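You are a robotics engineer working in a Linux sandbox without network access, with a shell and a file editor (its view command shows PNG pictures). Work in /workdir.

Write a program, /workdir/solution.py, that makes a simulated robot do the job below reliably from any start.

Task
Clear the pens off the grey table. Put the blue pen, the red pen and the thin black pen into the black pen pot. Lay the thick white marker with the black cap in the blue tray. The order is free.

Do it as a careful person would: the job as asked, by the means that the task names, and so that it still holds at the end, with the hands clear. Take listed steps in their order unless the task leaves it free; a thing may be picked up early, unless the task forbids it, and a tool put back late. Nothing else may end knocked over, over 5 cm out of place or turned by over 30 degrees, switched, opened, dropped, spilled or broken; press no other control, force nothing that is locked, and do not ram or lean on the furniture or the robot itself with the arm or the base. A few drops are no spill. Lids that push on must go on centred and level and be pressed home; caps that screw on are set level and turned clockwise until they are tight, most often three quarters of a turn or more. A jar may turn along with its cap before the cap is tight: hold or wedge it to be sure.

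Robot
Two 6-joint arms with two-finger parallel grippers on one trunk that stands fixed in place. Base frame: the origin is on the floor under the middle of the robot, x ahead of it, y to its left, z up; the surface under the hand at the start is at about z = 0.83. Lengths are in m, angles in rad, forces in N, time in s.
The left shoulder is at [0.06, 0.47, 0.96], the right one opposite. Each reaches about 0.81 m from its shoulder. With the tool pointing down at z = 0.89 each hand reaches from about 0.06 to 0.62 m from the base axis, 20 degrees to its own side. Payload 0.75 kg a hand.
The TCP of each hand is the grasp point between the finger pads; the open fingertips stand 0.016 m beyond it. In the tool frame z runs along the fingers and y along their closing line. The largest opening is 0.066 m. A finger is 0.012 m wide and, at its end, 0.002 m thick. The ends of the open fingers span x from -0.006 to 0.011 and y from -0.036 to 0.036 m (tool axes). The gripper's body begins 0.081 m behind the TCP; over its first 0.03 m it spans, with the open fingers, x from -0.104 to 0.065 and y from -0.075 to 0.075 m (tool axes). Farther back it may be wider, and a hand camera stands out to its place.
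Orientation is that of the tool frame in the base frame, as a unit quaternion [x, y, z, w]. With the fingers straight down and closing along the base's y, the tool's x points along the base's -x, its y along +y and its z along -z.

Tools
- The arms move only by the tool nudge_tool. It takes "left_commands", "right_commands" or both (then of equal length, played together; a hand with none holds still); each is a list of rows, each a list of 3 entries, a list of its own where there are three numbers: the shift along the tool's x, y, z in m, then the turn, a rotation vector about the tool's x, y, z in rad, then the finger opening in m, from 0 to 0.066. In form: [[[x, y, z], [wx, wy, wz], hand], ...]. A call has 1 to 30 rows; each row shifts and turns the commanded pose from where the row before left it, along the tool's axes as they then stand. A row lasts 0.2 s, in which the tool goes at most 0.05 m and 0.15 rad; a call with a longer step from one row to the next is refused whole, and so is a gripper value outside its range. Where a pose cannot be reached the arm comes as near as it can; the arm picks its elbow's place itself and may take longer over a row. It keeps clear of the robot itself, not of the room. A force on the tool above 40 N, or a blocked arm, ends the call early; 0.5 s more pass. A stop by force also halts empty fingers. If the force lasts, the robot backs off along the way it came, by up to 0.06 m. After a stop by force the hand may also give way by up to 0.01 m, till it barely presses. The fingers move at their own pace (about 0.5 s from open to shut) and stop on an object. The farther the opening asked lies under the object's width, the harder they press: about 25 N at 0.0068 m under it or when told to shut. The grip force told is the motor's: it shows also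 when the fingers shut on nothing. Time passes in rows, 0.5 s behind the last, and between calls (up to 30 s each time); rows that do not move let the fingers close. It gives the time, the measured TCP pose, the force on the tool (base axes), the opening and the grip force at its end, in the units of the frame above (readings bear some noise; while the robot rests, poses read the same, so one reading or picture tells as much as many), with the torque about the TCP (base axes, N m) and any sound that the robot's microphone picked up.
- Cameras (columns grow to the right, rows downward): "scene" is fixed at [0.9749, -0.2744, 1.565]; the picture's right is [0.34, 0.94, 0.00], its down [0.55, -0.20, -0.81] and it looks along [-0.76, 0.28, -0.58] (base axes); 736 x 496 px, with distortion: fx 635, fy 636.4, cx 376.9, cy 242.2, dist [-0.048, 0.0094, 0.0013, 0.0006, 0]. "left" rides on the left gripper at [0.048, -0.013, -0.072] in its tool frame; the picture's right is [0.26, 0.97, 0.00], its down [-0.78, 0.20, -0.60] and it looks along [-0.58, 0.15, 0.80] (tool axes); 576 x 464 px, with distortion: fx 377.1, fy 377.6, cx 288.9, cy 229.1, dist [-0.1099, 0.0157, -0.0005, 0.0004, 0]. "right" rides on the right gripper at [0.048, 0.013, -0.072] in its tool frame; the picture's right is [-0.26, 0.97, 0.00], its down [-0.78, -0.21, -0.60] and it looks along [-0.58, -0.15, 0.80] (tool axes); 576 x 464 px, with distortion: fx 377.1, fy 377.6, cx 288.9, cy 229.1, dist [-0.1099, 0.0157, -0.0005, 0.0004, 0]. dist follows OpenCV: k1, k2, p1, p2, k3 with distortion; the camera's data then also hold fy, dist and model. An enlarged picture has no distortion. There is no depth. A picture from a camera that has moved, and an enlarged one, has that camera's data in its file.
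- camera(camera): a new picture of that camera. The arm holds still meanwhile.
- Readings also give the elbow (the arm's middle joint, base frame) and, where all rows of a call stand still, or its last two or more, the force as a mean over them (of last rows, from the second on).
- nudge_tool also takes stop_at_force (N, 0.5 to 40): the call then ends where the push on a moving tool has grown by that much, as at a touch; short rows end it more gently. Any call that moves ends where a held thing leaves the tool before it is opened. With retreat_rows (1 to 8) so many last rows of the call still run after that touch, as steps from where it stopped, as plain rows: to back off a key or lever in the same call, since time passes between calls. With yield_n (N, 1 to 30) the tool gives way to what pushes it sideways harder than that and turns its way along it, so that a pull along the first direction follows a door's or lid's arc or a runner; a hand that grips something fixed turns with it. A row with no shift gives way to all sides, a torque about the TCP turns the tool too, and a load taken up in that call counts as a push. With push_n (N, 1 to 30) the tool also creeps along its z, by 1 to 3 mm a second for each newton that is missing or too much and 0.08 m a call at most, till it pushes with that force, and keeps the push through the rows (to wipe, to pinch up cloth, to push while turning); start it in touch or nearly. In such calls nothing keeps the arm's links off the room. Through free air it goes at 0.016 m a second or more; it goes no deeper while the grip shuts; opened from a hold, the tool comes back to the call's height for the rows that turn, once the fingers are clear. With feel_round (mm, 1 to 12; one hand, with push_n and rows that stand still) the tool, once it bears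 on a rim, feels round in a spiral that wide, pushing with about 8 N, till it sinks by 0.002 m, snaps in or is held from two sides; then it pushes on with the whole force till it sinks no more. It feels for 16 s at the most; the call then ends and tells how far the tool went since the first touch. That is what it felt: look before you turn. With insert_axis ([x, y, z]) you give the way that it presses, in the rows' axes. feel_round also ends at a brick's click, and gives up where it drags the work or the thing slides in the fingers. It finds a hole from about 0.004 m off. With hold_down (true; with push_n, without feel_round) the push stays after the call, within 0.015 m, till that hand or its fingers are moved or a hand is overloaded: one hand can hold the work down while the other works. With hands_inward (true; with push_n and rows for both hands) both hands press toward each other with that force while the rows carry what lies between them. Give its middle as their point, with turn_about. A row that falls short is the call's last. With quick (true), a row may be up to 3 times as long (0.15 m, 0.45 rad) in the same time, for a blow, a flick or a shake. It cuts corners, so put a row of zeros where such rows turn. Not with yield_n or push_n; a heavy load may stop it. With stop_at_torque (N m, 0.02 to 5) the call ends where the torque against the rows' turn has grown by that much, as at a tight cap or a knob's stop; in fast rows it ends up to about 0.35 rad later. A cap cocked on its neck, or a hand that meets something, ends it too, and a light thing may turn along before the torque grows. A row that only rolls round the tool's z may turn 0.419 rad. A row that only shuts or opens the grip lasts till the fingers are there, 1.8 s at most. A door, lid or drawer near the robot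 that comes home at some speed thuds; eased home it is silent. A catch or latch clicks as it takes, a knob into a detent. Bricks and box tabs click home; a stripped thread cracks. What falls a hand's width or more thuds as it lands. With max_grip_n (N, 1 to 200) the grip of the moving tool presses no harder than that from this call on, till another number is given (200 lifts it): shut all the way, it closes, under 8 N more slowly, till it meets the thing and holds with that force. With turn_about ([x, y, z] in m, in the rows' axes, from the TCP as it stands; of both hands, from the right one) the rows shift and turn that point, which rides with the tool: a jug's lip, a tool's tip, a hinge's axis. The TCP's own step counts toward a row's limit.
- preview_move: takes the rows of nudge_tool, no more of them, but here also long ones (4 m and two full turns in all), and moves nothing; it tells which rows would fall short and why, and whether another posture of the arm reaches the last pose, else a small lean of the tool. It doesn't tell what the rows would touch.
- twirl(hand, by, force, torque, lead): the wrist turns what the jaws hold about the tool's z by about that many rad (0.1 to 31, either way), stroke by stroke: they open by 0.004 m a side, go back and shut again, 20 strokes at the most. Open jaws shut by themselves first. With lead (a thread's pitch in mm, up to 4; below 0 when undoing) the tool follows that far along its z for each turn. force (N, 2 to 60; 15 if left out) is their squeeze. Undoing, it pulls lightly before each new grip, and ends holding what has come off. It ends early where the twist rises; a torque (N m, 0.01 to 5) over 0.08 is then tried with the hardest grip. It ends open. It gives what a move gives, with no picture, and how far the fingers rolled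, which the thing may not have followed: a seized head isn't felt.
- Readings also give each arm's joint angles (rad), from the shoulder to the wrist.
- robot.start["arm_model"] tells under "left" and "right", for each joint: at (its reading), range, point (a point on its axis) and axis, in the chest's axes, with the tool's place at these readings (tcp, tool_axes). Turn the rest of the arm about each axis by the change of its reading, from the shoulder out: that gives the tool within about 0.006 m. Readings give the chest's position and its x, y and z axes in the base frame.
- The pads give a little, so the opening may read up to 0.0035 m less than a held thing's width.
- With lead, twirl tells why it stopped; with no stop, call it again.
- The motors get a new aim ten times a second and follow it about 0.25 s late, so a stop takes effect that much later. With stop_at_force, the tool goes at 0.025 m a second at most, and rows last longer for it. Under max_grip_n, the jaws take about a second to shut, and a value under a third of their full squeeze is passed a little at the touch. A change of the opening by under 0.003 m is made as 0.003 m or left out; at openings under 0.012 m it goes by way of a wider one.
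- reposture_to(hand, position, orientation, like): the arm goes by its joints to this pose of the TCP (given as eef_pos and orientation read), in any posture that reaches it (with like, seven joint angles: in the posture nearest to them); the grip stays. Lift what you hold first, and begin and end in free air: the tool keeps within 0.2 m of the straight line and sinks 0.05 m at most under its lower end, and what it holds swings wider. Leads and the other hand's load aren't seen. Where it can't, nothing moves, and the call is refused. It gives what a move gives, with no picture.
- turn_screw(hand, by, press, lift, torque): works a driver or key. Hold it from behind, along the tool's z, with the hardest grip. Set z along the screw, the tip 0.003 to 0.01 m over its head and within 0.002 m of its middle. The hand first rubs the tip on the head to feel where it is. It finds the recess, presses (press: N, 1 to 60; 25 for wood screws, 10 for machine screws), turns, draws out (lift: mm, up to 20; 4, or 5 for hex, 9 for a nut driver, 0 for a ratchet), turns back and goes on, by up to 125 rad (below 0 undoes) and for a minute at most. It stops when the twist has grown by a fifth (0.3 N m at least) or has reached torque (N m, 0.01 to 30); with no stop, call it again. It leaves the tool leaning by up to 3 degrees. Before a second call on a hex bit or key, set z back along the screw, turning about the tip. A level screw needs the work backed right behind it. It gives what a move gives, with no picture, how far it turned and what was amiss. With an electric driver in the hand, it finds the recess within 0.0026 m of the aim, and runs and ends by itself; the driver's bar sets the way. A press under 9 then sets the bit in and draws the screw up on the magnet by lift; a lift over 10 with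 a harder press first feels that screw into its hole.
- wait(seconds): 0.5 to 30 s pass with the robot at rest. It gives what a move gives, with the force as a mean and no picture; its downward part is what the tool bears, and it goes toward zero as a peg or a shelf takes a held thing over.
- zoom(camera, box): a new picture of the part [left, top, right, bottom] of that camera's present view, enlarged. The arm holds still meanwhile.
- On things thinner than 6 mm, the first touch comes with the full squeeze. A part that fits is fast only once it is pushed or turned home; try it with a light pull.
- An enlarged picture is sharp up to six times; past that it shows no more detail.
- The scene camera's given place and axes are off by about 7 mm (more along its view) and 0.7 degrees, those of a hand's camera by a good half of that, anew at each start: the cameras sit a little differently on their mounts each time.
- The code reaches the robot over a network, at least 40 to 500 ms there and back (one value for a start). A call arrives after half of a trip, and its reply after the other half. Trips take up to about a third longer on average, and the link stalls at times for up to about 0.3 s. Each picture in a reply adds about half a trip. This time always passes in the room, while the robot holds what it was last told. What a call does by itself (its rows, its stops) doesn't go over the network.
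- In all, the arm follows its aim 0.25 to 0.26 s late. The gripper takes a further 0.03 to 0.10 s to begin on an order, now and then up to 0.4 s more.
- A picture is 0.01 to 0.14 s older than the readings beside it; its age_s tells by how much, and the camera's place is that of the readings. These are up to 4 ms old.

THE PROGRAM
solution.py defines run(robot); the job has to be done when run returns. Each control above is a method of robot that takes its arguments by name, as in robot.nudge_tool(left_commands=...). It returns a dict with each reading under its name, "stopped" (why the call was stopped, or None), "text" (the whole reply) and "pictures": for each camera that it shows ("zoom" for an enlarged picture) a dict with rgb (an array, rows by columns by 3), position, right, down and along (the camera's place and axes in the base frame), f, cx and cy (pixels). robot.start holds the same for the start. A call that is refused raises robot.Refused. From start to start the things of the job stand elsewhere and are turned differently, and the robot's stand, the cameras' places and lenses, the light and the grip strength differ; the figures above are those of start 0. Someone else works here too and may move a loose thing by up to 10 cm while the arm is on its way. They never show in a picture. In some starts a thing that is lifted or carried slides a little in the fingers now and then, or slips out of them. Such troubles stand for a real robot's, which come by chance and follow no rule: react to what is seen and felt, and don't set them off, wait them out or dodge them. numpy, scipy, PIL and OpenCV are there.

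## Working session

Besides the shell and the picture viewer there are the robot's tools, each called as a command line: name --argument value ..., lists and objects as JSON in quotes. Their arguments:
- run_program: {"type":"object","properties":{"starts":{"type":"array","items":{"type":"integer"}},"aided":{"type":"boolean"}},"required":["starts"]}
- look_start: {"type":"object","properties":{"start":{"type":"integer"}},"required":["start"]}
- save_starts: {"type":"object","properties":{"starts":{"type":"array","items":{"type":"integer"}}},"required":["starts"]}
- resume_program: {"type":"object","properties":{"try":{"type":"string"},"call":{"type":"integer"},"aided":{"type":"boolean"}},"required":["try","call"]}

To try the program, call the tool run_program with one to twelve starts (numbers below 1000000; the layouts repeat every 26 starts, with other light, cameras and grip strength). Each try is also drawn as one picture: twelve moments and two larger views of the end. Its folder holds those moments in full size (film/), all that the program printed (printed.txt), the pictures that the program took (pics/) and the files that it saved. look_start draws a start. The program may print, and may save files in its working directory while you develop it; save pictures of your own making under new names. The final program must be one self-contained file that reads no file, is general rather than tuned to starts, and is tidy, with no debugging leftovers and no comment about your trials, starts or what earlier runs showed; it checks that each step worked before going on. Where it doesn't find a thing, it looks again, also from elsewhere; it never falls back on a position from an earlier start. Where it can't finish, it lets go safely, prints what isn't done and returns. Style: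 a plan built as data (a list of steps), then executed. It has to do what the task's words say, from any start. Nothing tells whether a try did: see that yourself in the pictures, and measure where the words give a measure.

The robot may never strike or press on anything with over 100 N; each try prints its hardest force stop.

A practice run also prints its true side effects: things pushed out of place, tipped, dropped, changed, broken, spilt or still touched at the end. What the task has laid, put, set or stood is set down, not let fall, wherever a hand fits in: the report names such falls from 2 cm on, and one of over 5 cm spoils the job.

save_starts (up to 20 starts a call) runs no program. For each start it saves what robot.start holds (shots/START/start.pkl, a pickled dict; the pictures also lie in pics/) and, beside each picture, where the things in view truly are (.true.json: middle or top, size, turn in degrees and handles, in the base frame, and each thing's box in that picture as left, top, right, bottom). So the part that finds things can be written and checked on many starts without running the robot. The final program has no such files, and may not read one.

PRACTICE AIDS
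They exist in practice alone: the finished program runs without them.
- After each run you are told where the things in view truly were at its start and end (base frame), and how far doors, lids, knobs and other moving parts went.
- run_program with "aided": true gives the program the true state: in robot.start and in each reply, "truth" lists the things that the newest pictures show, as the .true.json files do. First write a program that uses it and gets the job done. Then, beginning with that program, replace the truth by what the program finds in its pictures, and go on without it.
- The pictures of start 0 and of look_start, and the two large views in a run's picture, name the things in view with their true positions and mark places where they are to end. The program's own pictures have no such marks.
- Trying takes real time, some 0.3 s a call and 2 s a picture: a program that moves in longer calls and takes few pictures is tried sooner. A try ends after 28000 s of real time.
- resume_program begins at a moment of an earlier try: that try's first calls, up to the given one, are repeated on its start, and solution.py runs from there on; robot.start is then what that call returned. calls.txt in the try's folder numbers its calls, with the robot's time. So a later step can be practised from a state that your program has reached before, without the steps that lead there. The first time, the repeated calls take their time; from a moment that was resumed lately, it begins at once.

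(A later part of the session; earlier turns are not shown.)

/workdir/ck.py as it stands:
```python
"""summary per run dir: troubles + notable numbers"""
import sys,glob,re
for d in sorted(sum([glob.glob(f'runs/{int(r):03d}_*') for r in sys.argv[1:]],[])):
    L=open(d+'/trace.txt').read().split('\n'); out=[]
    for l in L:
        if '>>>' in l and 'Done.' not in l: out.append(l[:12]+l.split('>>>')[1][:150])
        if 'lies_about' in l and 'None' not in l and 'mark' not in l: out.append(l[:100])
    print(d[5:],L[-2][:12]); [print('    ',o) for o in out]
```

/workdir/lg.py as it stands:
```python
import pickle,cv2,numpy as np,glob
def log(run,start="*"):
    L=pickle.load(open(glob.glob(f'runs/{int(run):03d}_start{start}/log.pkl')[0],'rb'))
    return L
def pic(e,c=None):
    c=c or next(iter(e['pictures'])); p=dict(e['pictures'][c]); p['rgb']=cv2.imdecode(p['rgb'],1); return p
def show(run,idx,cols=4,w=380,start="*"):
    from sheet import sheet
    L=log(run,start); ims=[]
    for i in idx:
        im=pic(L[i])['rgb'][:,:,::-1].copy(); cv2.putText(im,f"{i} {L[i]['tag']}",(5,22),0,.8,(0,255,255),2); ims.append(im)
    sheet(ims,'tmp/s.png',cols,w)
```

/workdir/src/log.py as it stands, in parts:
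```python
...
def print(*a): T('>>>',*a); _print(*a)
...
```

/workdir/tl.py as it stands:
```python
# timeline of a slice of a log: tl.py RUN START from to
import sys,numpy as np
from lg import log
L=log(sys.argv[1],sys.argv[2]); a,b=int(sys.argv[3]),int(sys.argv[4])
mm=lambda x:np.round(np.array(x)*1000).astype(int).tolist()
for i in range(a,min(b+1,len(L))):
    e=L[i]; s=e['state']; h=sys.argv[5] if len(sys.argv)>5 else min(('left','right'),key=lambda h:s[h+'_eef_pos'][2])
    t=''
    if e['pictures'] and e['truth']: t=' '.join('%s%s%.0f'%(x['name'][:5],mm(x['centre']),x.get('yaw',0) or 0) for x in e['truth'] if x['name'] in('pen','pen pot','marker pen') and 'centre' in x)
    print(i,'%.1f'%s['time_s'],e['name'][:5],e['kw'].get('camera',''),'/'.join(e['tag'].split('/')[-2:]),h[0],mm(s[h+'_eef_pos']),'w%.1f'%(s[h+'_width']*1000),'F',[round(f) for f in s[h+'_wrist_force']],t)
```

```bash
cd /workdir; python3 ck.py 19 | cut -c1-200 | grep -v "not to be seen"; sed -n 1,110p runs/019_start104/trace.txt | cut -c1-220
```

```text
019_start104 [1094 1769.3
     [ 71 107.2]  Beginning again with the blue pen: the held pen is not seen where it should hang.
     [ 81 121.5]  Beginning again with the blue pen: the pen has swung round between the fingers.
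     [ 90 136.1]  Beginning again with the blue pen: the pen has swung round between the fingers.
     [ 99 152.4]  Could not put the blue pen into the pen pot: the pen has swung round between the fingers.
     [103 167.8]  Could not clear the hands: the left arm was halted: stopped in row 4 (left hand): the held thing left the tool; the commanded pose is now the measure
     [286 475.1]  Could not put the blue pen into the pen pot: the left arm was halted: out of reach.
     [419 686.5]  Beginning again with the red pen: there is no clear way for the arm.
     [460 749.9]  Could not put the blue pen into the pen pot: the left arm was halted: out of reach.
     [586 946.0]  Beginning again with the red pen: there is no clear way for the arm.
     [629 1011.8] Could not put the blue pen into the pen pot: the left arm was halted: out of reach.
     [802 1294.8] Could not put the blue pen into the pen pot: the left arm was halted: out of reach.
     [904 1464.3] Could not put the red pen into the pen pot: the red pen is not between the fingers.
     [917 1495.4] Could not put the blue pen into the pen pot: the left arm was halted: out of reach.
     [1094 1769.3 Not done: put the blue pen into the pen pot; put the black pen into the pen pot; put the red pen into the pen pot.
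019_start105 [280 395.1] 
     [  9  26.6]  Could not lay the marker in the blue tray: the marker is no longer in front of the fingers.
     [ 32  62.4]  Could not put the red pen into the pen pot: the left arm was halted: stopped in row 4 (left hand): the held thing left the tool; the commanded pose i
     [113 179.4]  Could not put the blue pen into the pen pot: the left arm was halted: stopped in row 6 (left hand): the held thing left the tool; the commanded pose 
019_start106 [220 278.6] 
019_start107 [246 327.2] 
     [ 68  95.6]  Could not put the red pen into the pen pot: the red pen is not between the fingers.
019_start108 [260 370.3] 
     [124 175.3]  Could not put the black pen into the pen pot: the black pen is not between the fingers.
019_start109 [322 691.5] 
     [174 299.5]  Could not put the black pen into the pen pot: the black pen is no longer in front of the fingers.
     [230 393.9]  Could not put the black pen into the pen pot: the left arm was halted: stopped in row 1 (left hand): the held thing left the tool; the commanded pose
     [254 472.1]  Could not put the black pen into the pen pot: the black pen or its place was not found.
     [276 541.8]  Could not put the black pen into the pen pot: the black pen or its place was not found.
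     [298 614.1]  Could not put the black pen into the pen pot: the black pen or its place was not found.
     [320 685.0]  Could not put the black pen into the pen pot: the black pen or its place was not found.
     [322 691.5]  Not done: put the black pen into the pen pot.
019_start110 [260 419.9] 
     [  9  29.3]  Could not lay the marker in the blue tray: the marker is no longer in front of the fingers.
     [170 286.8]  Beginning again with the blue pen: something is in the way under the hand.
019_start111 [212 328.2] 
019_start112 [234 372.4] 
019_start113 [219 332.8] 
019_start114 [346 695.0] 
     [ 31  50.6]  Could not lay the marker in the blue tray: the right arm was halted: stopped in row 6 (right hand): the held thing left the tool; the commanded pose 
     [117 178.6]  Could not put the blue pen into the pen pot: the left arm was halted: stopped in row 12 (left hand): the held thing left the tool; the commanded pose
     [252 407.8]  Could not put the blue pen into the pen pot: the blue pen or its place was not found.
     [275 479.2]  Could not put the blue pen into the pen pot: the blue pen or its place was not found.
     [298 552.0]  Could not put the blue pen into the pen pot: the blue pen or its place was not found.
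     [321 620.6]  Could not put the blue pen into the pen pot: the blue pen or its place was not found.
     [344 688.9]  Could not put the blue pen into the pen pot: the blue pen or its place was not found.
     [346 695.0]  Not done: put the blue pen into the pen pot.
019_start115 [227 339.6] 
[  3   6.6] survey scene | mark [378, -95, 839] 25 0.94 | red  [399, 3, 835] 27 0.92 | blue [227, 348, 835] -75 0.82 | blac [421, 296, 835] 95 0.81 | pot [268, 164, 826] tray [323, -310] edge 202
[  4   6.6] survey scene | mark [378, -95, 839] 25 0.94 | red  [399, 3, 835] 27 0.92 | blue [227, 348, 835] -75 0.82 | blac [421, 296, 835] 95 0.83 | pot [268, 164, 827] tray [323, -310] edge 202
[  4   6.6] choose_grasp right az 25 tilt 15 roll 0 reach 0 open 48
[  6  18.9] survey right | mark [359, -95, 837] 25 0.88 | red  [388, 11, 830] 26 0.55 | pot [268, 164, 827] tray [323, -310] edge 202
[  6  18.9] calibrate [-19, 0, 0]
[  6  18.9] choose_grasp right az 25 tilt 15 roll 0 reach 0 open 48
[  9  26.0] track mark [366, -101, 840] 25 0.66 moved [7, -6, 2] reach 11 aside -11 below 35
[ 16  32.5] feel_down dz -2.2 lag 12.6 F [0.5, 2.2, 16.2]
[ 26  40.0] track mark [368, -102, 842] 24 0.62 moved [2, -1, 3] reach 6 aside 2 below -3
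[ 27  41.4] set_fingers 0 -> 15.5 F [4.6, 7.5, 0.4]
[ 38  52.8] feel_down dz 5.1 lag 10.1 F [-2.2, -3.0, 18.9]
[ 41  55.3] let_go at [302, -315, 860] [0.4, -1.7, -1.9] pot [249, 164, 827]
[ 42  56.4] set_fingers 30 -> 29.5 F [2.2, 1.3, -2.0]
[ 46  61.6] survey scene | mark [295, -312, 839] 73 0.90 | red  [380, 3, 835] 27 0.92 | blue [208, 347, 835] -75 0.83 | blac [402, 296, 835] 95 0.82 | pot [249, 163, 827] tray [303, -310] edge 184
[ 47  61.6] survey scene | mark [295, -312, 839] 73 0.91 | red  [380, 3, 835] 27 0.92 | blue [208, 347, 835] -75 0.83 | blac [402, 296, 835] 96 0.83 | pot [250, 163, 826] tray [303, -310] edge 183
[ 47  61.6] choose_grasp left az 105 tilt 15 roll 0 reach 33 open 40
[ 49  75.2] survey left | blue [226, 352, 836] -74 0.88 | pot [250, 163, 826] tray [303, -310] edge 196
[ 49  75.2] calibrate [-2, 4, 0]
[ 49  75.2] choose_grasp left az 106 tilt 15 roll 0 reach 33 open 40
[ 52  80.9] track blue [226, 352, 835] -74 0.88 moved [0, 0, 0] reach 44 aside 0 below 35
[ 57  85.5] feel_down dz 0.6 lag 6.3 F [-0.7, -4.3, 14.2]
[ 60  87.1] track blue [225, 351, 836] -74 0.85 moved [-1, -1, 1] reach 30 aside 1 below 1
[ 61  88.5] set_fingers 0 -> 8.8 F [2.6, -2.9, 0.4]
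[ 71 107.2] fit_hanging_pen tip [354, 197, 982] swing 40 match 0.84
[ 71 107.2] >>> Beginning again with the blue pen: the held pen is not seen where it should hang.
[ 81 121.5] fit_hanging_pen tip [348, 189, 997] swing 33 match 0.87
[ 81 121.5] >>> Beginning again with the blue pen: the pen has swung round between the fingers.
[ 90 136.1] fit_hanging_pen tip [296, 180, 977] swing 9 match 0.97
[ 90 136.1] fit_hanging_pen tip [397, 185, 1027] swing 66 match 1.03
[ 90 136.1] >>> Beginning again with the blue pen: the pen has swung round between the fingers.
[ 99 152.4] fit_hanging_pen tip [258, 175, 991] swing -20 match 0.98
[ 99 152.4] fit_hanging_pen tip [264, 147, 983] swing -15 match 1.01
[ 99 152.4] >>> Could not put the blue pen into the pen pot: the pen has swung round between the fingers.
[103 167.8]      text: stopped in row 4 (left hand): the held thing left the tool; the commanded pose is now the measured one
[103 167.8] >>> Could not clear the hands: the left arm was halted: stopped in row 4 (left hand): the held thing left the tool; the commanded pose is now the measured one.
[103 167.8] let_go at [249, 281, 948] [0.9, 0.4, 0.1] pot [267, 168, 826]
[104 168.9] set_fingers 40 -> 40.0 F [0.7, -1.2, 0.2]
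[107 172.7] survey scene | mark [313, -307, 839] 73 0.91 | red  [397, 7, 835] 27 0.92 | blue [132, 160, 835] 174 0.69 | blac [419, 301, 835] 95 0.83 | pot [267, 168, 826] tray [321, -305] edge 201
[107 172.7] choose_grasp left az 275 tilt 35 roll 0 reach 43 open 40
[109 180.4] survey left | red  [395, -6, 834] 30 0.78 | blac [418, 289, 832] 96 0.99 | pot [267, 168, 826] tray [321, -305] edge 201
[109 180.4] calibrate [-3, -7, 0]
[109 180.4] choose_grasp left az 276 tilt 35 roll 0 reach 43 open 40
[112 186.5] track blac [417, 291, 839] 95 0.74 moved [0, 2, 7] reach 58 aside 1 below 23
[120 193.8] feel_down dz -2.7 lag 9.4 F [-1.9, 3.9, 16.1]
[124 196.3] track blac [419, 288, 838] 95 0.70 moved [1, -3, -1] reach 45 aside -1 below -2
[125 197.7] set_fingers 0 -> 7.9 F [-0.1, 0.9, 0.7]
[136 215.6] survey scene | mark [311, -318, 839] 73 0.91 | pot [266, 157, 826] tray [319, -317] edge 199
[136 215.6] >>> Beginning again with the black pen: the pot is not to be seen.
[147 231.8] survey scene | mark [311, -318, 839] 74 0.90 | pot [266, 157, 826] tray [319, -317] edge 199
[147 231.8] >>> Beginning again with the black pen: the pot is not to be seen.
[158 248.3] survey scene | mark [311, -318, 839] 73 0.91 | pot [266, 157, 826] tray [319, -317] edge 199
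[158 248.3] >>> Beginning again with the black pen: the pot is not to be seen.
[170 271.0] survey scene | mark [311, -318, 839] 73 0.85 | pot [266, 157, 826] tray [319, -316] edge 200
[170 271.0] >>> Could not put the black pen into the pen pot: the pot is not to be seen.
[183 301.8] feel_down dz -2.0 lag 10.0 F [-1.0, 2.6, 16.5]
[187 305.1] let_go at [414, 334, 849] [1.9, -2.0, -3.1] pot [266, 157, 826]
[188 306.0] set_fingers 22 -> 22.0 F [2.4, -1.0, -2.7]
[192 311.9] survey scene | mark [311, -318, 839] 73 0.91 | red  [396, -4, 835] 27 0.92 | blue [130, 149, 835] 175 0.69 | blac [418, 287, 835] 97 0.82 | pot [266, 157, 826] tray [319, -316] edge 198
[192 311.9] choose_grasp left az 27 tilt 35 roll -10 reach 43 open 40
[194 321.2] survey left | red  [396, 2, 838] 28 0.90 | pot [266, 157, 826] tray [319, -316] edge 198
[194 321.2] calibrate [-3, -1, 0]
[194 321.2] choose_grasp left az 28 tilt 35 roll -10 reach 43 open 40
[197 328.9] track red  [399, 2, 839] 27 0.81 moved [2, 0, 1] reach 63 aside -4 below 30
[202 333.6] feel_down dz 4.0 lag 9.0 F [-3.5, 2.9, 10.7]
[208 338.0] track red  [399, 1, 838] 27 0.77 moved [0, 0, -1] reach 41 aside -1 below 5
[209 339.3] set_fingers 0 -> 11.5 F [-4.7, 11.5, -0.2]
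[220 356.0] survey scene | mark [312, -312, 839] 73 0.90 | pot [266, 163, 826] tray [320, -310] edge 200
[220 356.0] >>> Beginning again with the red pen: the pot is not to be seen.
[231 372.6] survey scene | mark [312, -312, 839] 73 0.91 | pot [266, 163, 826] tray [320, -310] edge 200
[231 372.6] >>> Beginning again with the red pen: the pot is not to be seen.
[242 389.5] survey scene | mark [312, -312, 839] 73 0.91 | pot [266, 163, 826] tray [320, -311] edge 200
[242 389.5] >>> Beginning again with the red pen: the pot is not to be seen.
[254 410.1] survey scene | mark [312, -312, 839] 73 0.86 | pot [266, 163, 826] tray [320, -310] edge 201
[254 410.1] >>> Could not put the red pen into the pen pot: the pot is not to be seen.
[265 437.5] feel_down dz 5.5 lag 11.3 F [0.2, -6.0, 10.6]
[269 440.8] let_go at [360, -17, 855] [-3.7, 10.0, 0.9] pot [266, 163, 826]
[270 442.3] set_fingers 22 -> 22.3 F [-3.5, 10.2, -0.6]
[274 449.4] survey scene | mark [312, -312, 839] 73 0.91 | red  [402, -3, 835] 24 0.93 | blue [131, 155, 835] 174 0.69 | blac [419, 293, 835] 97 0.81 | pot [266, 163, 826] tray [320, -310] edge 200
[274 449.4] lies_about mark [312, -312, 839] 73 0.91 False
[275 449.4] survey scene | mark [313, -313, 839] 75 0.89 | red  [402, -3, 835] 24 0.93 | blue [131, 155, 835] 174 0.69 | blac [419, 293, 835] 97 0.81 | pot [266, 163, 826] tray [320, -311] edge 200
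[275 449.4] choose_grasp left az 354 tilt 35 roll 0 reach 33 open 40
[277 463.8] survey left | red  [484, -16, 810] 22 0.64 | blue [144, 159, 834] 176 0.58 | pot [266, 163, 826] tray [320, -311] edge 212
[277 463.8] calibrate [11, 3, 0]
[277 463.8] choose_grasp left az 356 tilt 35 roll 0 reach 43 open 40
[280 469.6] track blue [148, 155, 837] 177 0.50 moved [4, -4, 3] reach 66 aside -4 below 27
[286 475.1] >>> Could not put the blue pen into the pen pot: the left arm was halted: out of reach.
[289 480.7] survey scene | mark [326, -308, 839] 75 0.89 | red  [414, 2, 835] 24 0.93 | blue [144, 159, 835] 174 0.69 | blac [433, 297, 835] 96 0.81 | pot [280, 167, 826] tray [333, -306] edge 213
[289 480.7] choose_grasp left az 96 tilt 35 roll 0 reach 43 open 40
[291 488.4] survey left | blac [419, 298, 838] 96 0.84 | pot [280, 167, 826] tray [333, -306] edge 213
[291 488.4] calibrate [-3, 4, 0]
[291 488.4] choose_grasp left az 96 tilt 35 roll 0 reach 43 open 40
[294 493.9] track blac [421, 295, 837] 97 0.72 moved [2, -3, -1] reach 58 aside -7 below 10
[304 502.9] feel_down dz 4.7 lag 0.5 F [0.8, -3.9, 9.3]
[309 506.3] track blac [419, 294, 836] 96 0.69 moved [-1, -1, -1] reach 42 aside 3 below 6
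[310 507.6] set_fingers 0 -> 10.4 F [-4.0, 3.8, 0.2]
[321 525.4] survey scene | mark [311, -307, 839] 73 0.91 | pot [266, 168, 826] tray [320, -306] edge 199
[321 525.4] >>> Beginning again with the black pen: the pot is not to be seen.
[332 541.7] survey scene | mark [312, -307, 839] 75 0.89 | pot [266, 168, 826] tray [319, -305] edge 199
[332 541.7] >>> Beginning again with the black pen: the pot is not to be seen.
[343 558.1] survey scene | mark [311, -307, 839] 73 0.90 | pot [266, 168, 826] tray [319, -305] edge 199
[343 558.1] >>> Beginning again with the black pen: the pot is not to be seen.
[355 578.3] survey scene | mark [311, -307, 839] 73 0.85 | pot [266, 168, 826] tray [319, -305] edge 200
[355 578.3] >>> Could not put the black pen into the pen pot: the pot is not to be seen.
[366 606.1] feel_down dz 5.3 lag 4.9 F [5.6, -10.0, 16.5]
[371 610.4] let_go at [423, 250, 852] [1.0, -2.3, -0.6] pot [266, 168, 826]
[372 611.2] set_fingers 22 -> 21.8 F [-1.3, 1.5, -0.7]
[376 617.4] survey scene | mark [311, -307, 839] 73 0.92 | red  [401, 2, 835] 24 0.93 | blue [131, 160, 835] 175 0.68 | blac [415, 301, 835] 95 0.83 | pot [266, 168, 826] tray [319, -305] edge 199
[376 617.4] choose_grasp right az 24 tilt 35 roll 0 reach 43 open 40
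[378 626.7] survey right | red  [386, -4, 835] 25 0.90 | pot [266, 168, 826] tray [319, -305] edge 199
[378 626.7] calibrate [-18, -2, 0]
```

View /workdir/runs/019_start104/film.png

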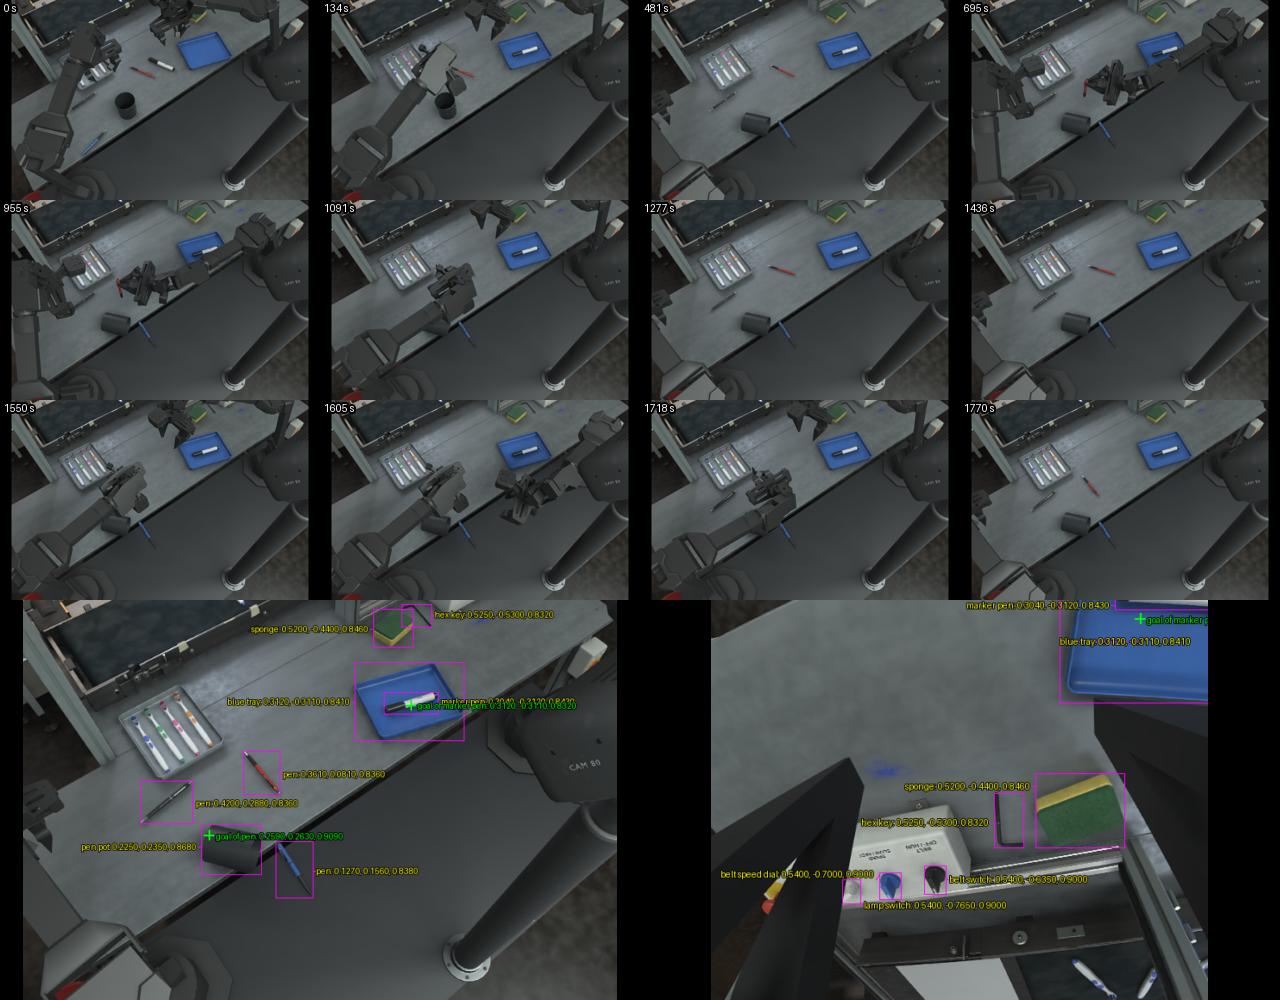

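```bash
cd /workdir; python3 tl.py 19 104 58 107 left; python3 -c "
from lg import *
L=log(19,104)
idx=[i for i in range(60,108) if L[i]['pictures']]
print(idx)
show(19,idx,5,380,104)"
```

```text
58 86.3 nudge  straddle/ease_off l [234, 322, 849] w40.1 F [0, -2, 6] 
59 87.1 nudge  straddle/ease_off l [234, 324, 849] w40.0 F [2, -2, -4] 
60 87.1 camer left straddle/track l [234, 324, 849] w40.0 F [2, -2, -4] pen[224, 343, 835]-75 pen p[263, 160, 878]178 pen[420, 293, 835]95 pen[394, -3, 835]26 marke[304, -312, 843]74
61 88.5 nudge  pot_pen/take l [234, 324, 849] w8.8 F [3, -3, 0] 
62 89.9 nudge  pot_pen/take l [234, 321, 932] w8.8 F [1, 0, -10] 
63 96.7 nudge  stand_in_pot/travel l [292, 230, 1061] w8.5 F [-1, 12, -5] 
64 99.7 nudge  stand_in_pot/travel l [278, 171, 1141] w8.5 F [1, 12, -6] 
65 103.8 nudge  point_camera/travel l [277, 171, 1142] w8.5 F [0, 10, -4] 
66 104.9 wait  stand_in_pot/post_observer l [277, 170, 1142] w8.5 F [1, 8, -3] 
67 104.9 camer right deliver/stand_in_pot l [277, 170, 1142] w8.5 F [1, 8, -3] pen[304, 169, 1118]-175 pen p[263, 160, 878]178 pen[420, 293, 835]95 pen[394, -3, 835]26 marke[304, -312, 843]74
68 104.9 zoom scene deliver/stand_in_pot l [277, 170, 1142] w8.5 F [1, 8, -3] pen[304, 169, 1118]-175 pen p[263, 160, 878]178 pen[420, 293, 835]95 pen[394, -3, 835]26 marke[304, -312, 843]74
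69 107.2 nudge  deliver/stand_in_pot l [274, 168, 1080] w8.5 F [0, -2, 7] 
70 107.2 camer right stand_in_pot/watch_pot l [274, 168, 1080] w8.5 F [0, -2, 7] pen[301, 166, 1056]-175 pen p[263, 160, 878]178 pen[420, 293, 835]95 pen[394, -3, 835]26 marke[304, -312, 843]74
71 107.2 zoom scene stand_in_pot/watch_pot l [274, 168, 1080] w8.5 F [0, -2, 7] pen[301, 166, 1056]-175 pen p[263, 160, 878]178 pen[420, 293, 835]95 pen[394, -3, 835]26 marke[304, -312, 843]74
72 109.1 nudge  deliver/clear_hands l [274, 166, 1088] w8.5 F [2, 1, -8] 
73 113.1 nudge  park/travel l [274, 166, 1090] w8.5 F [2, 0, -6] 
74 114.2 nudge  stand_in_pot/travel l [278, 165, 1132] w8.5 F [1, -1, -9] 
75 118.3 nudge  point_camera/travel l [278, 166, 1134] w8.5 F [0, -2, -6] 
76 119.5 wait  stand_in_pot/post_observer l [278, 166, 1134] w8.5 F [1, -3, -5] 
77 119.5 camer right deliver/stand_in_pot l [278, 166, 1134] w8.5 F [1, -3, -5] pen[304, 164, 1111]-174 pen p[263, 160, 878]178 pen[420, 293, 835]95 pen[394, -3, 835]26 marke[304, -312, 843]74
78 119.5 zoom scene deliver/stand_in_pot l [278, 166, 1134] w8.5 F [1, -3, -5] pen[304, 164, 1111]-174 pen p[263, 160, 878]178 pen[420, 293, 835]95 pen[394, -3, 835]26 marke[304, -312, 843]74
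79 121.5 nudge  deliver/stand_in_pot l [274, 174, 1088] w8.5 F [0, -1, 5] 
80 121.5 camer right stand_in_pot/watch_pot l [274, 174, 1088] w8.5 F [0, -1, 5] pen[300, 172, 1064]-176 pen p[263, 160, 878]178 pen[420, 293, 835]95 pen[394, -3, 835]26 marke[304, -312, 843]74
81 121.5 zoom scene stand_in_pot/watch_pot l [274, 174, 1088] w8.5 F [0, -1, 5] pen[300, 172, 1064]-176 pen p[263, 160, 878]178 pen[420, 293, 835]95 pen[394, -3, 835]26 marke[304, -312, 843]74
82 126.8 nudge  park/travel l [274, 174, 1087] w8.5 F [-1, 1, 4] 
83 128.6 nudge  stand_in_pot/travel l [280, 170, 1148] w8.5 F [-4, 10, -10] 
84 132.7 nudge  point_camera/travel l [280, 170, 1149] w8.5 F [-2, 6, -7] 
85 133.9 wait  stand_in_pot/post_observer l [280, 170, 1149] w8.5 F [-4, 6, -6] 
86 133.9 camer right deliver/stand_in_pot l [280, 170, 1149] w8.5 F [-4, 6, -6] pen[290, 166, 1113]179 pen p[263, 160, 878]178 pen[420, 293, 835]95 pen[394, -3, 835]26 marke[304, -312, 843]74
87 133.9 zoom scene deliver/stand_in_pot l [280, 170, 1149] w8.5 F [-4, 6, -6] pen[290, 166, 1113]179 pen p[263, 160, 878]178 pen[420, 293, 835]95 pen[394, -3, 835]26 marke[304, -312, 843]74
88 136.1 nudge  deliver/stand_in_pot l [276, 168, 1081] w8.5 F [4, -9, 7] 
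89 136.1 camer right stand_in_pot/watch_pot l [276, 168, 1081] w8.5 F [4, -9, 7] pen[286, 164, 1045]-166 pen p[263, 160, 878]178 pen[420, 293, 835]95 pen[394, -3, 835]26 marke[304, -312, 843]74
90 136.1 zoom scene stand_in_pot/watch_pot l [276, 168, 1081] w8.5 F [4, -9, 7] pen[286, 164, 1045]-166 pen p[263, 160, 878]178 pen[420, 293, 835]95 pen[394, -3, 835]26 marke[304, -312, 843]74
91 141.2 nudge  park/travel l [276, 168, 1080] w8.5 F [3, -7, 4] 
92 143.9 nudge  stand_in_pot/travel l [267, 169, 1157] w8.5 F [-13, 11, -13] 
93 149.0 nudge  point_camera/travel l [267, 169, 1158] w8.5 F [-6, 5, -4] 
94 150.2 wait  stand_in_pot/post_observer l [267, 169, 1158] w8.5 F [-5, 4, -4] 
95 150.2 camer right deliver/stand_in_pot l [267, 169, 1158] w8.5 F [-5, 4, -4] pen[243, 157, 1126]20 pen p[263, 160, 878]178 pen[420, 293, 835]95 pen[394, -3, 835]26 marke[304, -312, 843]74
96 150.2 zoom scene deliver/stand_in_pot l [267, 169, 1158] w8.5 F [-5, 4, -4] pen[243, 157, 1126]20 pen p[263, 160, 878]178 pen[420, 293, 835]95 pen[394, -3, 835]26 marke[304, -312, 843]74
97 152.4 nudge  deliver/stand_in_pot l [271, 165, 1081] w8.5 F [14, -13, 6] 
98 152.4 camer right stand_in_pot/watch_pot l [271, 165, 1081] w8.5 F [14, -13, 6] pen[247, 153, 1049]19 pen p[263, 160, 878]178 pen[420, 293, 835]95 pen[394, -3, 835]26 marke[304, -312, 843]74
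99 152.4 zoom scene stand_in_pot/watch_pot l [271, 165, 1081] w8.5 F [14, -13, 6] pen[247, 153, 1049]19 pen p[263, 160, 878]178 pen[420, 293, 835]95 pen[394, -3, 835]26 marke[304, -312, 843]74
100 154.4 nudge  recover/clear_hands l [270, 167, 1110] w8.5 F [-4, 3, -8] 
101 159.5 nudge  park/travel l [270, 167, 1112] w8.5 F [-2, 2, -6] 
102 166.2 nudge  recover/travel l [251, 263, 970] w10.6 F [3, -4, 23] 
103 167.8 nudge  recover/travel l [249, 281, 948] w0.0 F [1, 0, 0] 
104 168.9 nudge  still_holding/let_go l [249, 281, 948] w40.0 F [1, -1, 0] 
105 170.1 nudge  recover/clear_hands l [248, 281, 1006] w40.0 F [2, 0, -9] 
106 172.7 nudge  park/travel l [281, 495, 1114] w40.0 F [2, -1, -9] 
107 172.7 camer scene search/survey l [281, 495, 1114] w40.0 F [2, -1, -9] pen[128, 155, 838]176 pen p[225, 235, 868]128 pen[420, 293, 835]95 pen[394, -3, 835]26 marke[304, -312, 843]74
[60, 67, 68, 70, 71, 77, 78, 80, 81, 86, 87, 89, 90, 95, 96, 98, 99, 107]
```

View /workdir/tmp/s.png

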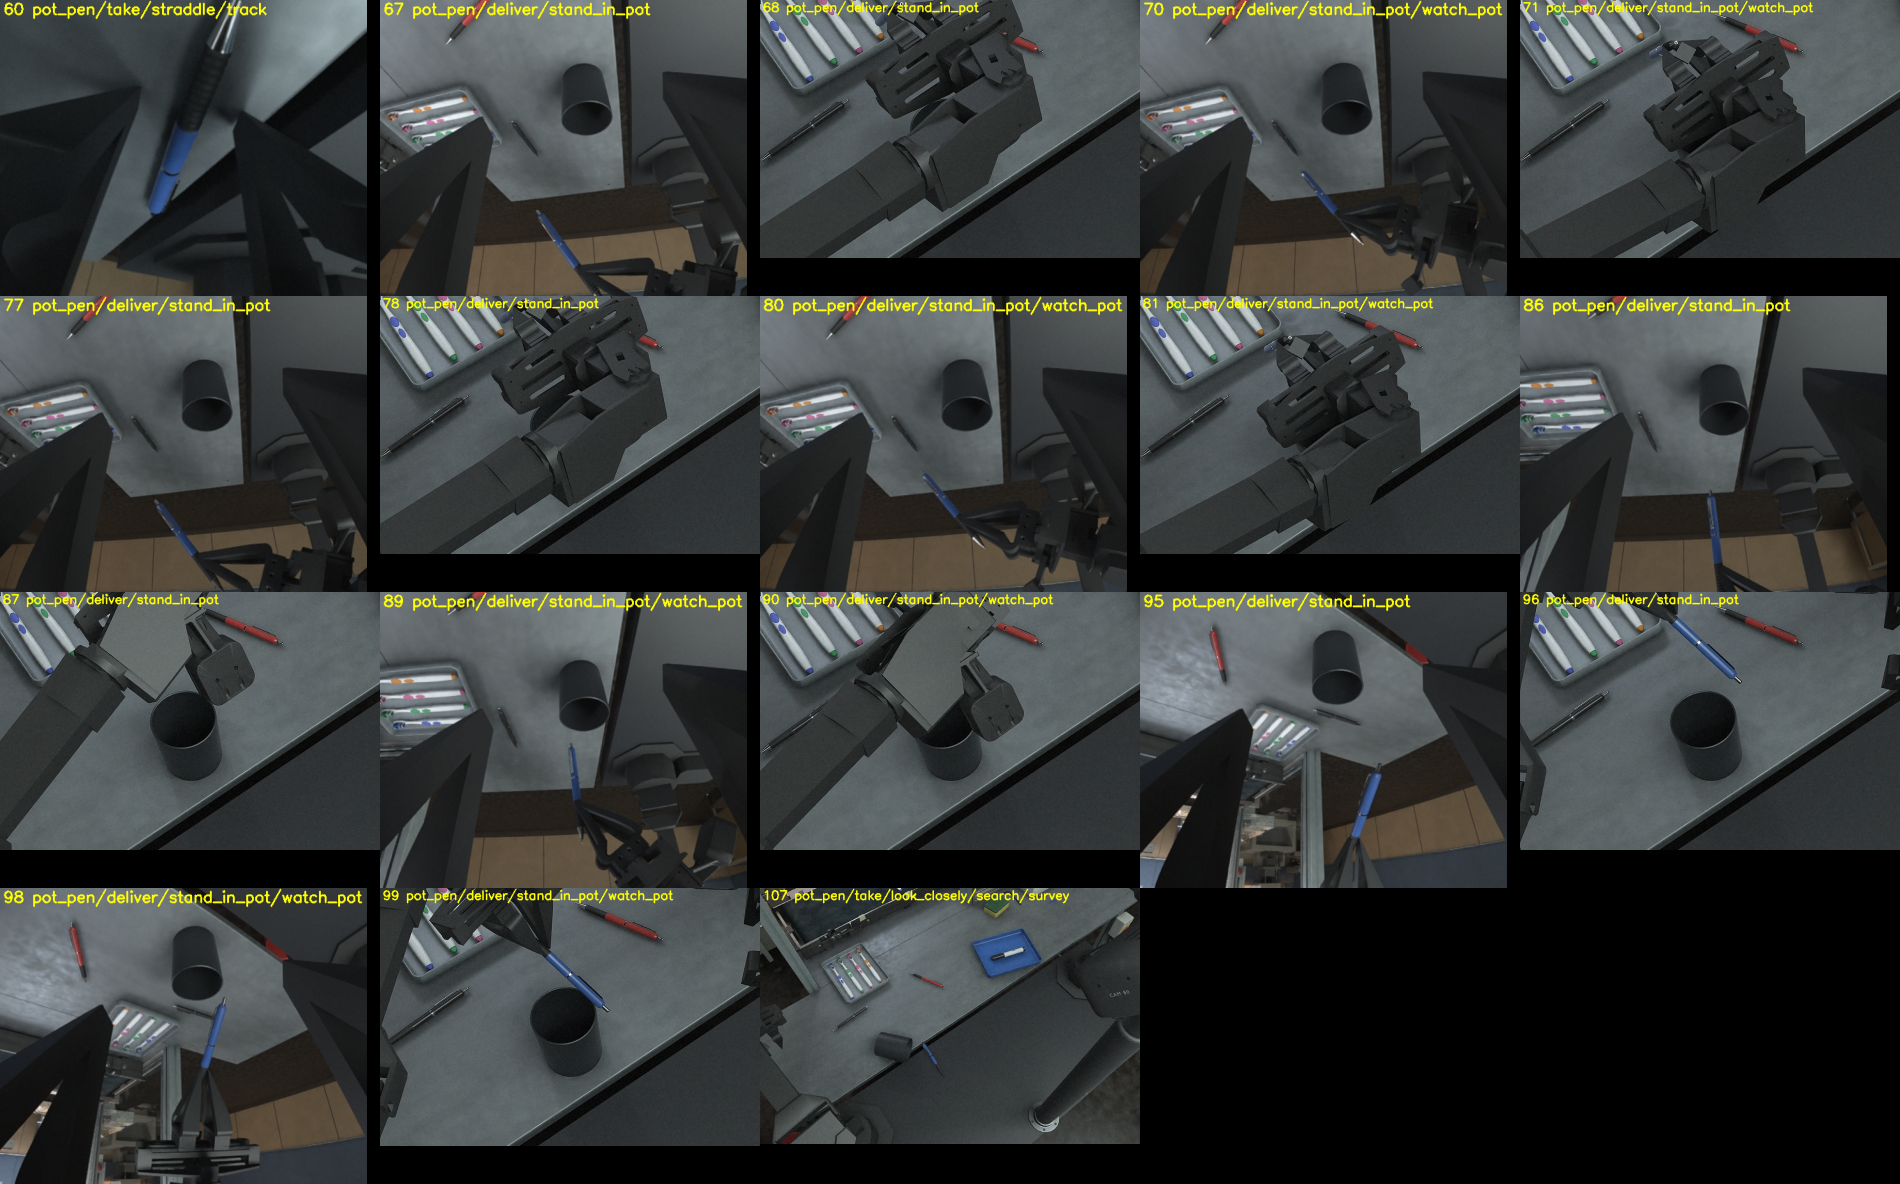

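```bash
cd /workdir; grep -n "" runs/019_start114/trace.txt | sed -n 1,60p | cut -c1-200; python3 tl.py 19 114 108 122 left; echo; python3 tl.py 19 114 26 36 right; echo; python3 tl.py 19 109 208 236 left;  echo; python3 tl.py 19 105 26 37 left; echo; python3 tl.py 19 105 108 118 left
```

```text
1:[  3   7.5] survey scene | mark [385, -214, 839] 128 0.77 | red  [457, -1, 835] 74 0.72 | blue [311, 129, 835] -149 0.74 | blac [424, 251, 835] 69 0.81 | pot [335, 0, 825] tray [343, -423] edge 250
2:[  4   7.5] survey scene | mark [385, -214, 839] 128 0.77 | red  [458, 0, 835] 74 0.72 | blue [311, 129, 835] -149 0.72 | blac [424, 251, 835] 69 0.81 | pot [335, 0, 825] tray [344, -424] edge 250
3:[  4   7.5] choose_grasp right az 128 tilt 15 roll 0 reach 0 open 48
4:[  6  21.6] survey right | mark [387, -231, 832] 130 0.85 | pot [335, 0, 825] tray [344, -424] edge 250
5:[  6  21.6] calibrate [2, -17, 0]
6:[  6  21.6] choose_grasp right az 130 tilt 15 roll 0 reach 0 open 48
7:[  9  27.8] track mark [387, -229, 837] 131 0.68 moved [0, 2, 5] reach 10 aside 1 below 31
8:[ 17  35.6] feel_down dz -4.7 lag 11.1 F [3.0, -0.6, 16.9]
9:[ 27  44.0] track mark [386, -228, 837] 132 0.68 moved [-1, 1, 0] reach -1 aside -7 below -1
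10:[ 28  45.6] set_fingers 0 -> 15.5 F [2.5, 2.1, -3.2]
11:[ 30  49.5]      text: stopped in row 6 (right hand): the held thing left the tool; the commanded pose is now the measured one
12:[ 30  49.5] let_go at [385, -353, 983] [1.0, 0.7, -0.4] pot [337, -16, 825]
13:[ 31  50.6] set_fingers 48 -> 48.1 F [-8.1, -1.4, -5.2]
14:[ 31  50.6] >>> Could not lay the marker in the blue tray: the right arm was halted: stopped in row 6 (right hand): the held thing left the tool; the commanded pose is now the measured one.
15:[ 34  55.3] survey scene | red  [459, -17, 835] 74 0.71 | blue [313, 112, 835] -149 0.73 | blac [426, 235, 835] 69 0.81 | pot [337, -17, 824] tray [346, -441] edge 255
16:[ 34  55.3] choose_grasp left az 254 tilt 35 roll 0 reach 43 open 40
17:[ 36  64.9] survey left | red  [460, 0, 831] 76 0.83 | pot [337, -17, 824] tray [346, -441] edge 255
18:[ 36  64.9] calibrate [2, 0, 0]
19:[ 36  64.9] choose_grasp left az 256 tilt 35 roll 0 reach 43 open 40
20:[ 39  72.4] track red  [464, -4, 839] 76 0.85 moved [5, -3, 8] reach 63 aside 8 below 20
21:[ 47  80.2] feel_down dz 0.0 lag 9.6 F [1.6, 1.4, 9.6]
22:[ 52  84.0] track red  [464, -4, 838] 76 0.86 moved [0, 0, -1] reach 41 aside -2 below 1
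23:[ 53  85.7] set_fingers 0 -> 8.2 F [-5.7, 5.6, 0.3]
24:[ 62  99.4] fit_hanging_pen tip [331, -3, 969] swing 2 match 0.99
25:[ 62  99.4] fit_hanging_pen tip [335, -11, 979] swing 2 match 1.03
26:[ 62  99.4] locate_tip 2 sightings, expected [339, -1, 975] off [-7, -9, -2]
27:[ 81 120.5] feel_down dz -7.3 lag 19.8 F [2.4, -4.4, 11.2]
28:[ 88 125.1] let_go at [341, 7, 943] [0.4, 1.5, 0.6] pot [337, -1, 824]
29:[ 89 127.5] set_fingers 26 -> 26.2 F [0.5, 2.5, 1.4]
30:[ 95 137.8] leaning_pen_score 1.00
31:[ 95 137.8] leaning_pen_score 0.71
32:[ 96 137.8] lies_about None False
33:[ 98 147.6] survey scene | blue [313, 128, 835] -149 0.72 | blac [426, 251, 835] 69 0.81 | pot [336, 0, 826] tray [347, -423] edge 252
34:[ 98 147.6] choose_grasp left az -149 tilt 35 roll 0 reach 43 open 40
35:[100 156.4] survey left | blue [311, 129, 838] -147 0.88 | pot [336, 0, 826] tray [347, -423] edge 243
36:[100 156.4] calibrate [0, 1, 0]
37:[100 156.4] choose_grasp left az -147 tilt 35 roll 0 reach 43 open 40
38:[103 161.8] track blue [313, 125, 840] -147 0.67 moved [2, -4, 2] reach 59 aside 2 below 32
39:[108 167.0] feel_down dz 3.8 lag 11.1 F [2.0, 1.6, 11.7]
40:[113 170.7] track blue [315, 126, 840] -148 0.65 moved [2, 1, 0] reach 39 aside 3 below 5
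41:[114 172.2] set_fingers 0 -> 10.9 F [3.2, -2.4, 1.3]
42:[116 177.4]      text: heard: thud, thud, thud, thud
43:[116 177.4]      text: stopped in row 12 (left hand): the held thing left the tool; the commanded pose is now the measured one
44:[116 177.4] let_go at [215, -16, 1115] [1.7, -2.6, 2.6] pot [334, 1, 826]
45:[117 178.6] set_fingers 40 -> 39.9 F [3.4, -7.0, 6.0]
46:[117 178.6] >>> Could not put the blue pen into the pen pot: the left arm was halted: stopped in row 12 (left hand): the held thing left the tool; the commanded pose is now the measured one.
47:[119 184.9] survey scene | blac [423, 252, 835] 69 0.83 | pot [333, 0, 825] tray [344, -423] edge 251
48:[119 184.9] choose_grasp left az 249 tilt 35 roll 0 reach 43 open 40
49:[121 193.2] survey left | blac [425, 247, 836] 72 1.10 | pot [333, 0, 825] tray [344, -423] edge 251
50:[121 193.2] calibrate [1, -4, 0]
51:[121 193.2] choose_grasp left az 252 tilt 35 roll 0 reach 43 open 40
52:[124 199.4] track blac [430, 245, 841] 71 0.89 moved [5, -3, 4] reach 60 aside 4 below 28
53:[129 204.4] feel_down dz 2.8 lag 8.1 F [2.5, 2.3, 10.4]
54:[133 207.2] track blac [430, 247, 840] 72 0.91 moved [1, 2, -1] reach 39 aside 1 below 3
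55:[134 208.8] set_fingers 0 -> 8.3 F [-1.2, 1.1, 0.2]
56:[143 222.3] fit_hanging_pen tip [326, 4, 968] swing -3 match 1.00
57:[143 222.3] fit_hanging_pen tip [333, -13, 983] swing 2 match 0.73
58:[143 222.3] locate_tip 2 sightings, expected [338, -4, 975] off [-11, -5, 1]
59:[162 243.0] feel_down dz -8.2 lag 19.4 F [1.6, -4.3, 11.5]
60:[169 247.7] let_go at [343, -1, 938] [-0.7, 4.9, 0.5] pot [335, -5, 825]
108 167.0 nudge  straddle/feel_down l [351, 149, 854] w40.5 F [2, 2, 12] 
109 167.9 nudge  straddle/ease_off l [351, 150, 854] w40.5 F [7, 0, 10] 
110 168.8 nudge  straddle/ease_off l [351, 150, 854] w40.1 F [5, -2, 6] 
111 169.8 nudge  straddle/ease_off l [350, 150, 854] w39.8 F [4, -2, 1] 
112 170.7 nudge  straddle/ease_off l [349, 151, 855] w39.9 F [-2, 1, -1] 
113 170.7 camer left straddle/track l [349, 151, 855] w39.9 F [-2, 1, -1] pen[311, 128, 835]-148 pen p[339, 2, 878]-64 pen[428, 252, 835]70 pen[356, 1, 899]14 marke[418, -281, 849]78
114 172.2 nudge  pot_pen/take l [349, 151, 855] w10.9 F [3, -2, 1] 
115 173.7 nudge  pot_pen/take l [360, 161, 927] w10.9 F [-4, 1, -9] 
116 177.4 nudge  stand_in_pot/travel l [215, -16, 1115] w0.0 F [2, -3, 3] 
117 178.6 nudge  still_holding/let_go l [215, -16, 1115] w39.9 F [3, -7, 6] 
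118 184.9 nudge  park/travel l [284, 495, 1117] w39.9 F [10, 1, 6] 
119 184.9 camer scene search/survey l [284, 495, 1117] w39.9 F [10, 1, 6] pen[323, -97, 4]123 pen p[339, 2, 878]-64 pen[428, 252, 835]70 pen[356, 1, 899]14 marke[418, -281, 849]78
120 193.2 nudge  point_camera/travel l [432, 335, 951] w66.0 F [-15, 4, -3] 
121 193.2 camer left look_closely/survey l [432, 335, 951] w66.0 F [-15, 4, -3] pen[323, -97, 4]123 pen p[339, 2, 878]-64 pen[428, 252, 835]70 pen[356, 1, 899]14 marke[418, -281, 849]78
122 198.1 nudge  straddle/travel l [452, 337, 923] w39.9 F [-17, 0, -1] 

26 44.0 nudge  straddle/ease_off r [379, -231, 849] w47.9 F [0, 0, -9] 
27 44.0 camer right straddle/track r [379, -231, 849] w47.9 F [0, 0, -9] pen[311, 128, 835]-148 pen p[339, 2, 878]-64 pen[428, 252, 835]70 pen[461, -5, 835]74 marke[387, -222, 839]130
28 45.6 nudge  lay_marker/take r [380, -230, 850] w15.5 F [2, 2, -3] 
29 47.2 nudge  lay_marker/take r [386, -236, 937] w15.5 F [0, -1, -9] 
30 49.5 nudge  lay_in_tray/travel r [385, -353, 983] w0.0 F [1, 1, 0] 
31 50.6 nudge  still_holding/let_go r [385, -353, 983] w48.1 F [-8, -1, -5] 
32 51.6 nudge  recover/clear_hands r [385, -352, 999] w48.1 F [0, 0, -9] 
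33 55.3 nudge  park/travel r [281, -493, 1115] w48.1 F [2, 0, -7] 
34 55.3 camer scene search/survey r [281, -493, 1115] w48.1 F [2, 0, -7] pen[311, 128, 835]-148 pen p[339, 2, 878]-64 pen[428, 252, 835]70 pen[461, -5, 835]74 marke[418, -281, 849]78
35 64.9 nudge  point_camera/travel r [280, -493, 1117] w48.1 F [4, 0, -2] 
36 64.9 camer left look_closely/survey r [280, -493, 1117] w48.1 F [4, 0, -2] pen[311, 128, 835]-148 pen p[339, 2, 878]-64 pen[428, 252, 835]70 pen[461, -5, 835]74 marke[418, -281, 849]78

208 366.8 nudge  deliver/stand_in_pot l [459, 110, 1084] w10.4 F [11, -17, 2] 
209 366.8 camer right stand_in_pot/watch_pot l [459, 110, 1084] w10.4 F [11, -17, 2] pen[445, 120, 894]-179 pen p[439, 111, 878]177 pen[459, 111, 1021]-172 pen[432, 106, 892]-157 marke[349, -373, 843]24
210 366.8 zoom scene stand_in_pot/watch_pot l [459, 110, 1084] w10.4 F [11, -17, 2] pen[445, 120, 894]-179 pen p[439, 111, 878]177 pen[459, 111, 1021]-172 pen[432, 106, 892]-157 marke[349, -373, 843]24
211 369.9 nudge  deliver/stand_in_pot l [458, 110, 1084] w10.4 F [9, -16, 2] 
212 371.2 nudge  stand_in_pot/lower_pen l [456, 112, 1072] w10.4 F [8, -16, 2] 
213 372.5 nudge  stand_in_pot/lower_pen l [454, 114, 1057] w10.4 F [6, -10, 4] 
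214 373.8 nudge  stand_in_pot/lower_pen l [452, 113, 1045] w10.4 F [1, -2, 6] 
215 375.4 nudge  stand_in_pot/lower_pen l [452, 111, 1020] w10.4 F [2, -2, 6] 
216 376.7 nudge  stand_in_pot/lower_pen l [450, 111, 1004] w10.4 F [0, -2, 6] 
217 378.0 nudge  stand_in_pot/lower_pen l [448, 111, 990] w10.4 F [1, -2, 5] 
218 379.4 nudge  stand_in_pot/lower_pen l [447, 111, 976] w10.4 F [1, -2, 6] 
219 380.7 nudge  stand_in_pot/lower_pen l [447, 111, 969] w10.4 F [2, -2, 8] 
220 381.8 nudge  lower_pen/feel_down l [448, 111, 969] w10.4 F [3, -2, 10] 
221 383.0 nudge  lower_pen/feel_down l [448, 110, 968] w10.4 F [2, -1, 11] 
222 384.1 nudge  lower_pen/feel_down l [449, 110, 968] w10.4 F [2, -3, 13] 
223 385.2 nudge  lower_pen/ease_off l [449, 110, 968] w10.4 F [1, 1, 9] 
224 386.4 nudge  lower_pen/ease_off l [449, 110, 968] w10.4 F [0, 4, 7] 
225 387.5 nudge  lower_pen/ease_off l [449, 110, 968] w10.4 F [0, 4, 6] 
226 388.6 nudge  lower_pen/ease_off l [449, 111, 968] w10.4 F [1, 3, 3] 
227 389.7 nudge  lower_pen/ease_off l [448, 111, 968] w10.4 F [1, 4, 2] 
228 390.9 nudge  lower_pen/ease_off l [448, 111, 968] w10.4 F [2, 3, 1] 
229 392.6 nudge  lower_pen/ease_off l [445, 110, 965] w0.0 F [1, -1, 1] 
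230 393.9 nudge  still_holding/let_go l [444, 110, 965] w40.0 F [-2, 2, -1] 
231 395.5 nudge  recover/clear_hands l [445, 110, 1016] w40.0 F [1, 0, -8] 
232 401.8 nudge  park/travel l [285, 495, 1118] w40.0 F [10, 0, 5] 
233 406.0 nudge  park/travel l [283, 495, 1118] w40.0 F [7, 0, 2] 
234 406.0 camer scene review/survey l [283, 495, 1118] w40.0 F [7, 0, 2] pen[440, 129, 895]-164 pen p[438, 110, 878]177 pen[458, 119, 901]-155 pen[428, 110, 892]-147 marke[349, -373, 843]24
235 406.0 camer scene search/survey l [283, 495, 1118] w40.0 F [7, 0, 2] pen[440, 129, 895]-164 pen p[438, 110, 878]177 pen[458, 119, 901]-155 pen[428, 110, 892]-147 marke[349, -373, 843]24
236 418.4 nudge  point_camera/travel l [238, 90, 1081] w65.9 F [-4, 13, -7] 

26 56.3 nudge  straddle/ease_off l [353, -17, 844] w40.2 F [-2, 4, 9] 
27 57.2 nudge  straddle/ease_off l [353, -17, 844] w40.2 F [0, 0, 7] 
28 58.1 nudge  straddle/ease_off l [353, -17, 844] w39.9 F [0, 0, 2] 
29 58.9 nudge  straddle/ease_off l [352, -16, 844] w39.9 F [1, -1, 0] 
30 58.9 camer left straddle/track l [352, -16, 844] w39.9 F [1, -1, 0] pen[347, 418, 835]75 pen p[260, 138, 878]3 pen[421, 293, 835]104 pen[375, -48, 835]131 marke[278, -102, 839]-88
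31 60.3 nudge  pot_pen/take l [353, -13, 844] w8.1 F [-4, 9, 0] 
32 62.4 nudge  pot_pen/take l [342, -3, 912] w0.0 F [-1, 1, -1] 
33 63.4 nudge  still_holding/let_go l [342, -3, 912] w39.9 F [0, 1, -1] 
34 65.1 nudge  recover/clear_hands l [341, -3, 989] w39.9 F [-1, 0, -10] 
35 69.8 nudge  park/travel l [284, 496, 1115] w39.9 F [11, -1, 6] 
36 69.8 camer scene search/survey l [284, 496, 1115] w39.9 F [11, -1, 6] pen[347, 418, 835]75 pen p[260, 138, 878]3 pen[421, 293, 835]104 pen[362, -30, 835]132 marke[278, -102, 839]-88
37 77.6 nudge  point_camera/travel l [384, 376, 956] w66.0 F [2, 1, 7] 

108 172.5 nudge  straddle/ease_off l [337, 375, 853] w39.9 F [1, -1, -3] 
109 172.5 camer left straddle/track l [337, 375, 853] w39.9 F [1, -1, -3] pen[347, 418, 835]75 pen p[260, 138, 878]3 pen[267, 142, 893]26 pen[362, -30, 835]132 marke[278, -102, 839]-88
110 174.1 nudge  pot_pen/take l [337, 376, 853] w10.8 F [0, 0, 0] 
111 175.5 nudge  pot_pen/take l [330, 366, 930] w10.8 F [1, 1, -10] 
112 177.9 nudge  stand_in_pot/travel l [348, 314, 973] w0.0 F [3, -4, 2] 
113 179.4 nudge  still_holding/let_go l [348, 314, 973] w39.9 F [1, -2, 1] 
114 180.5 nudge  recover/clear_hands l [348, 314, 1003] w39.9 F [-1, -1, -10] 
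115 182.8 nudge  park/travel l [282, 494, 1113] w39.9 F [2, -1, -8] 
116 182.8 camer scene review/survey l [282, 494, 1113] w39.9 F [2, -1, -8] pen[355, 369, 836]55 pen p[260, 138, 878]3 pen[267, 142, 893]26 pen[362, -30, 835]132 marke[278, -102, 839]-88
117 182.8 camer scene search/survey l [282, 494, 1113] w39.9 F [2, -1, -8] pen[355, 369, 836]55 pen p[260, 138, 878]3 pen[267, 142, 893]26 pen[362, -30, 835]132 marke[278, -102, 839]-88
118 193.9 nudge  point_camera/travel l [282, 494, 1116] w39.9 F [3, 0, -1] 
```

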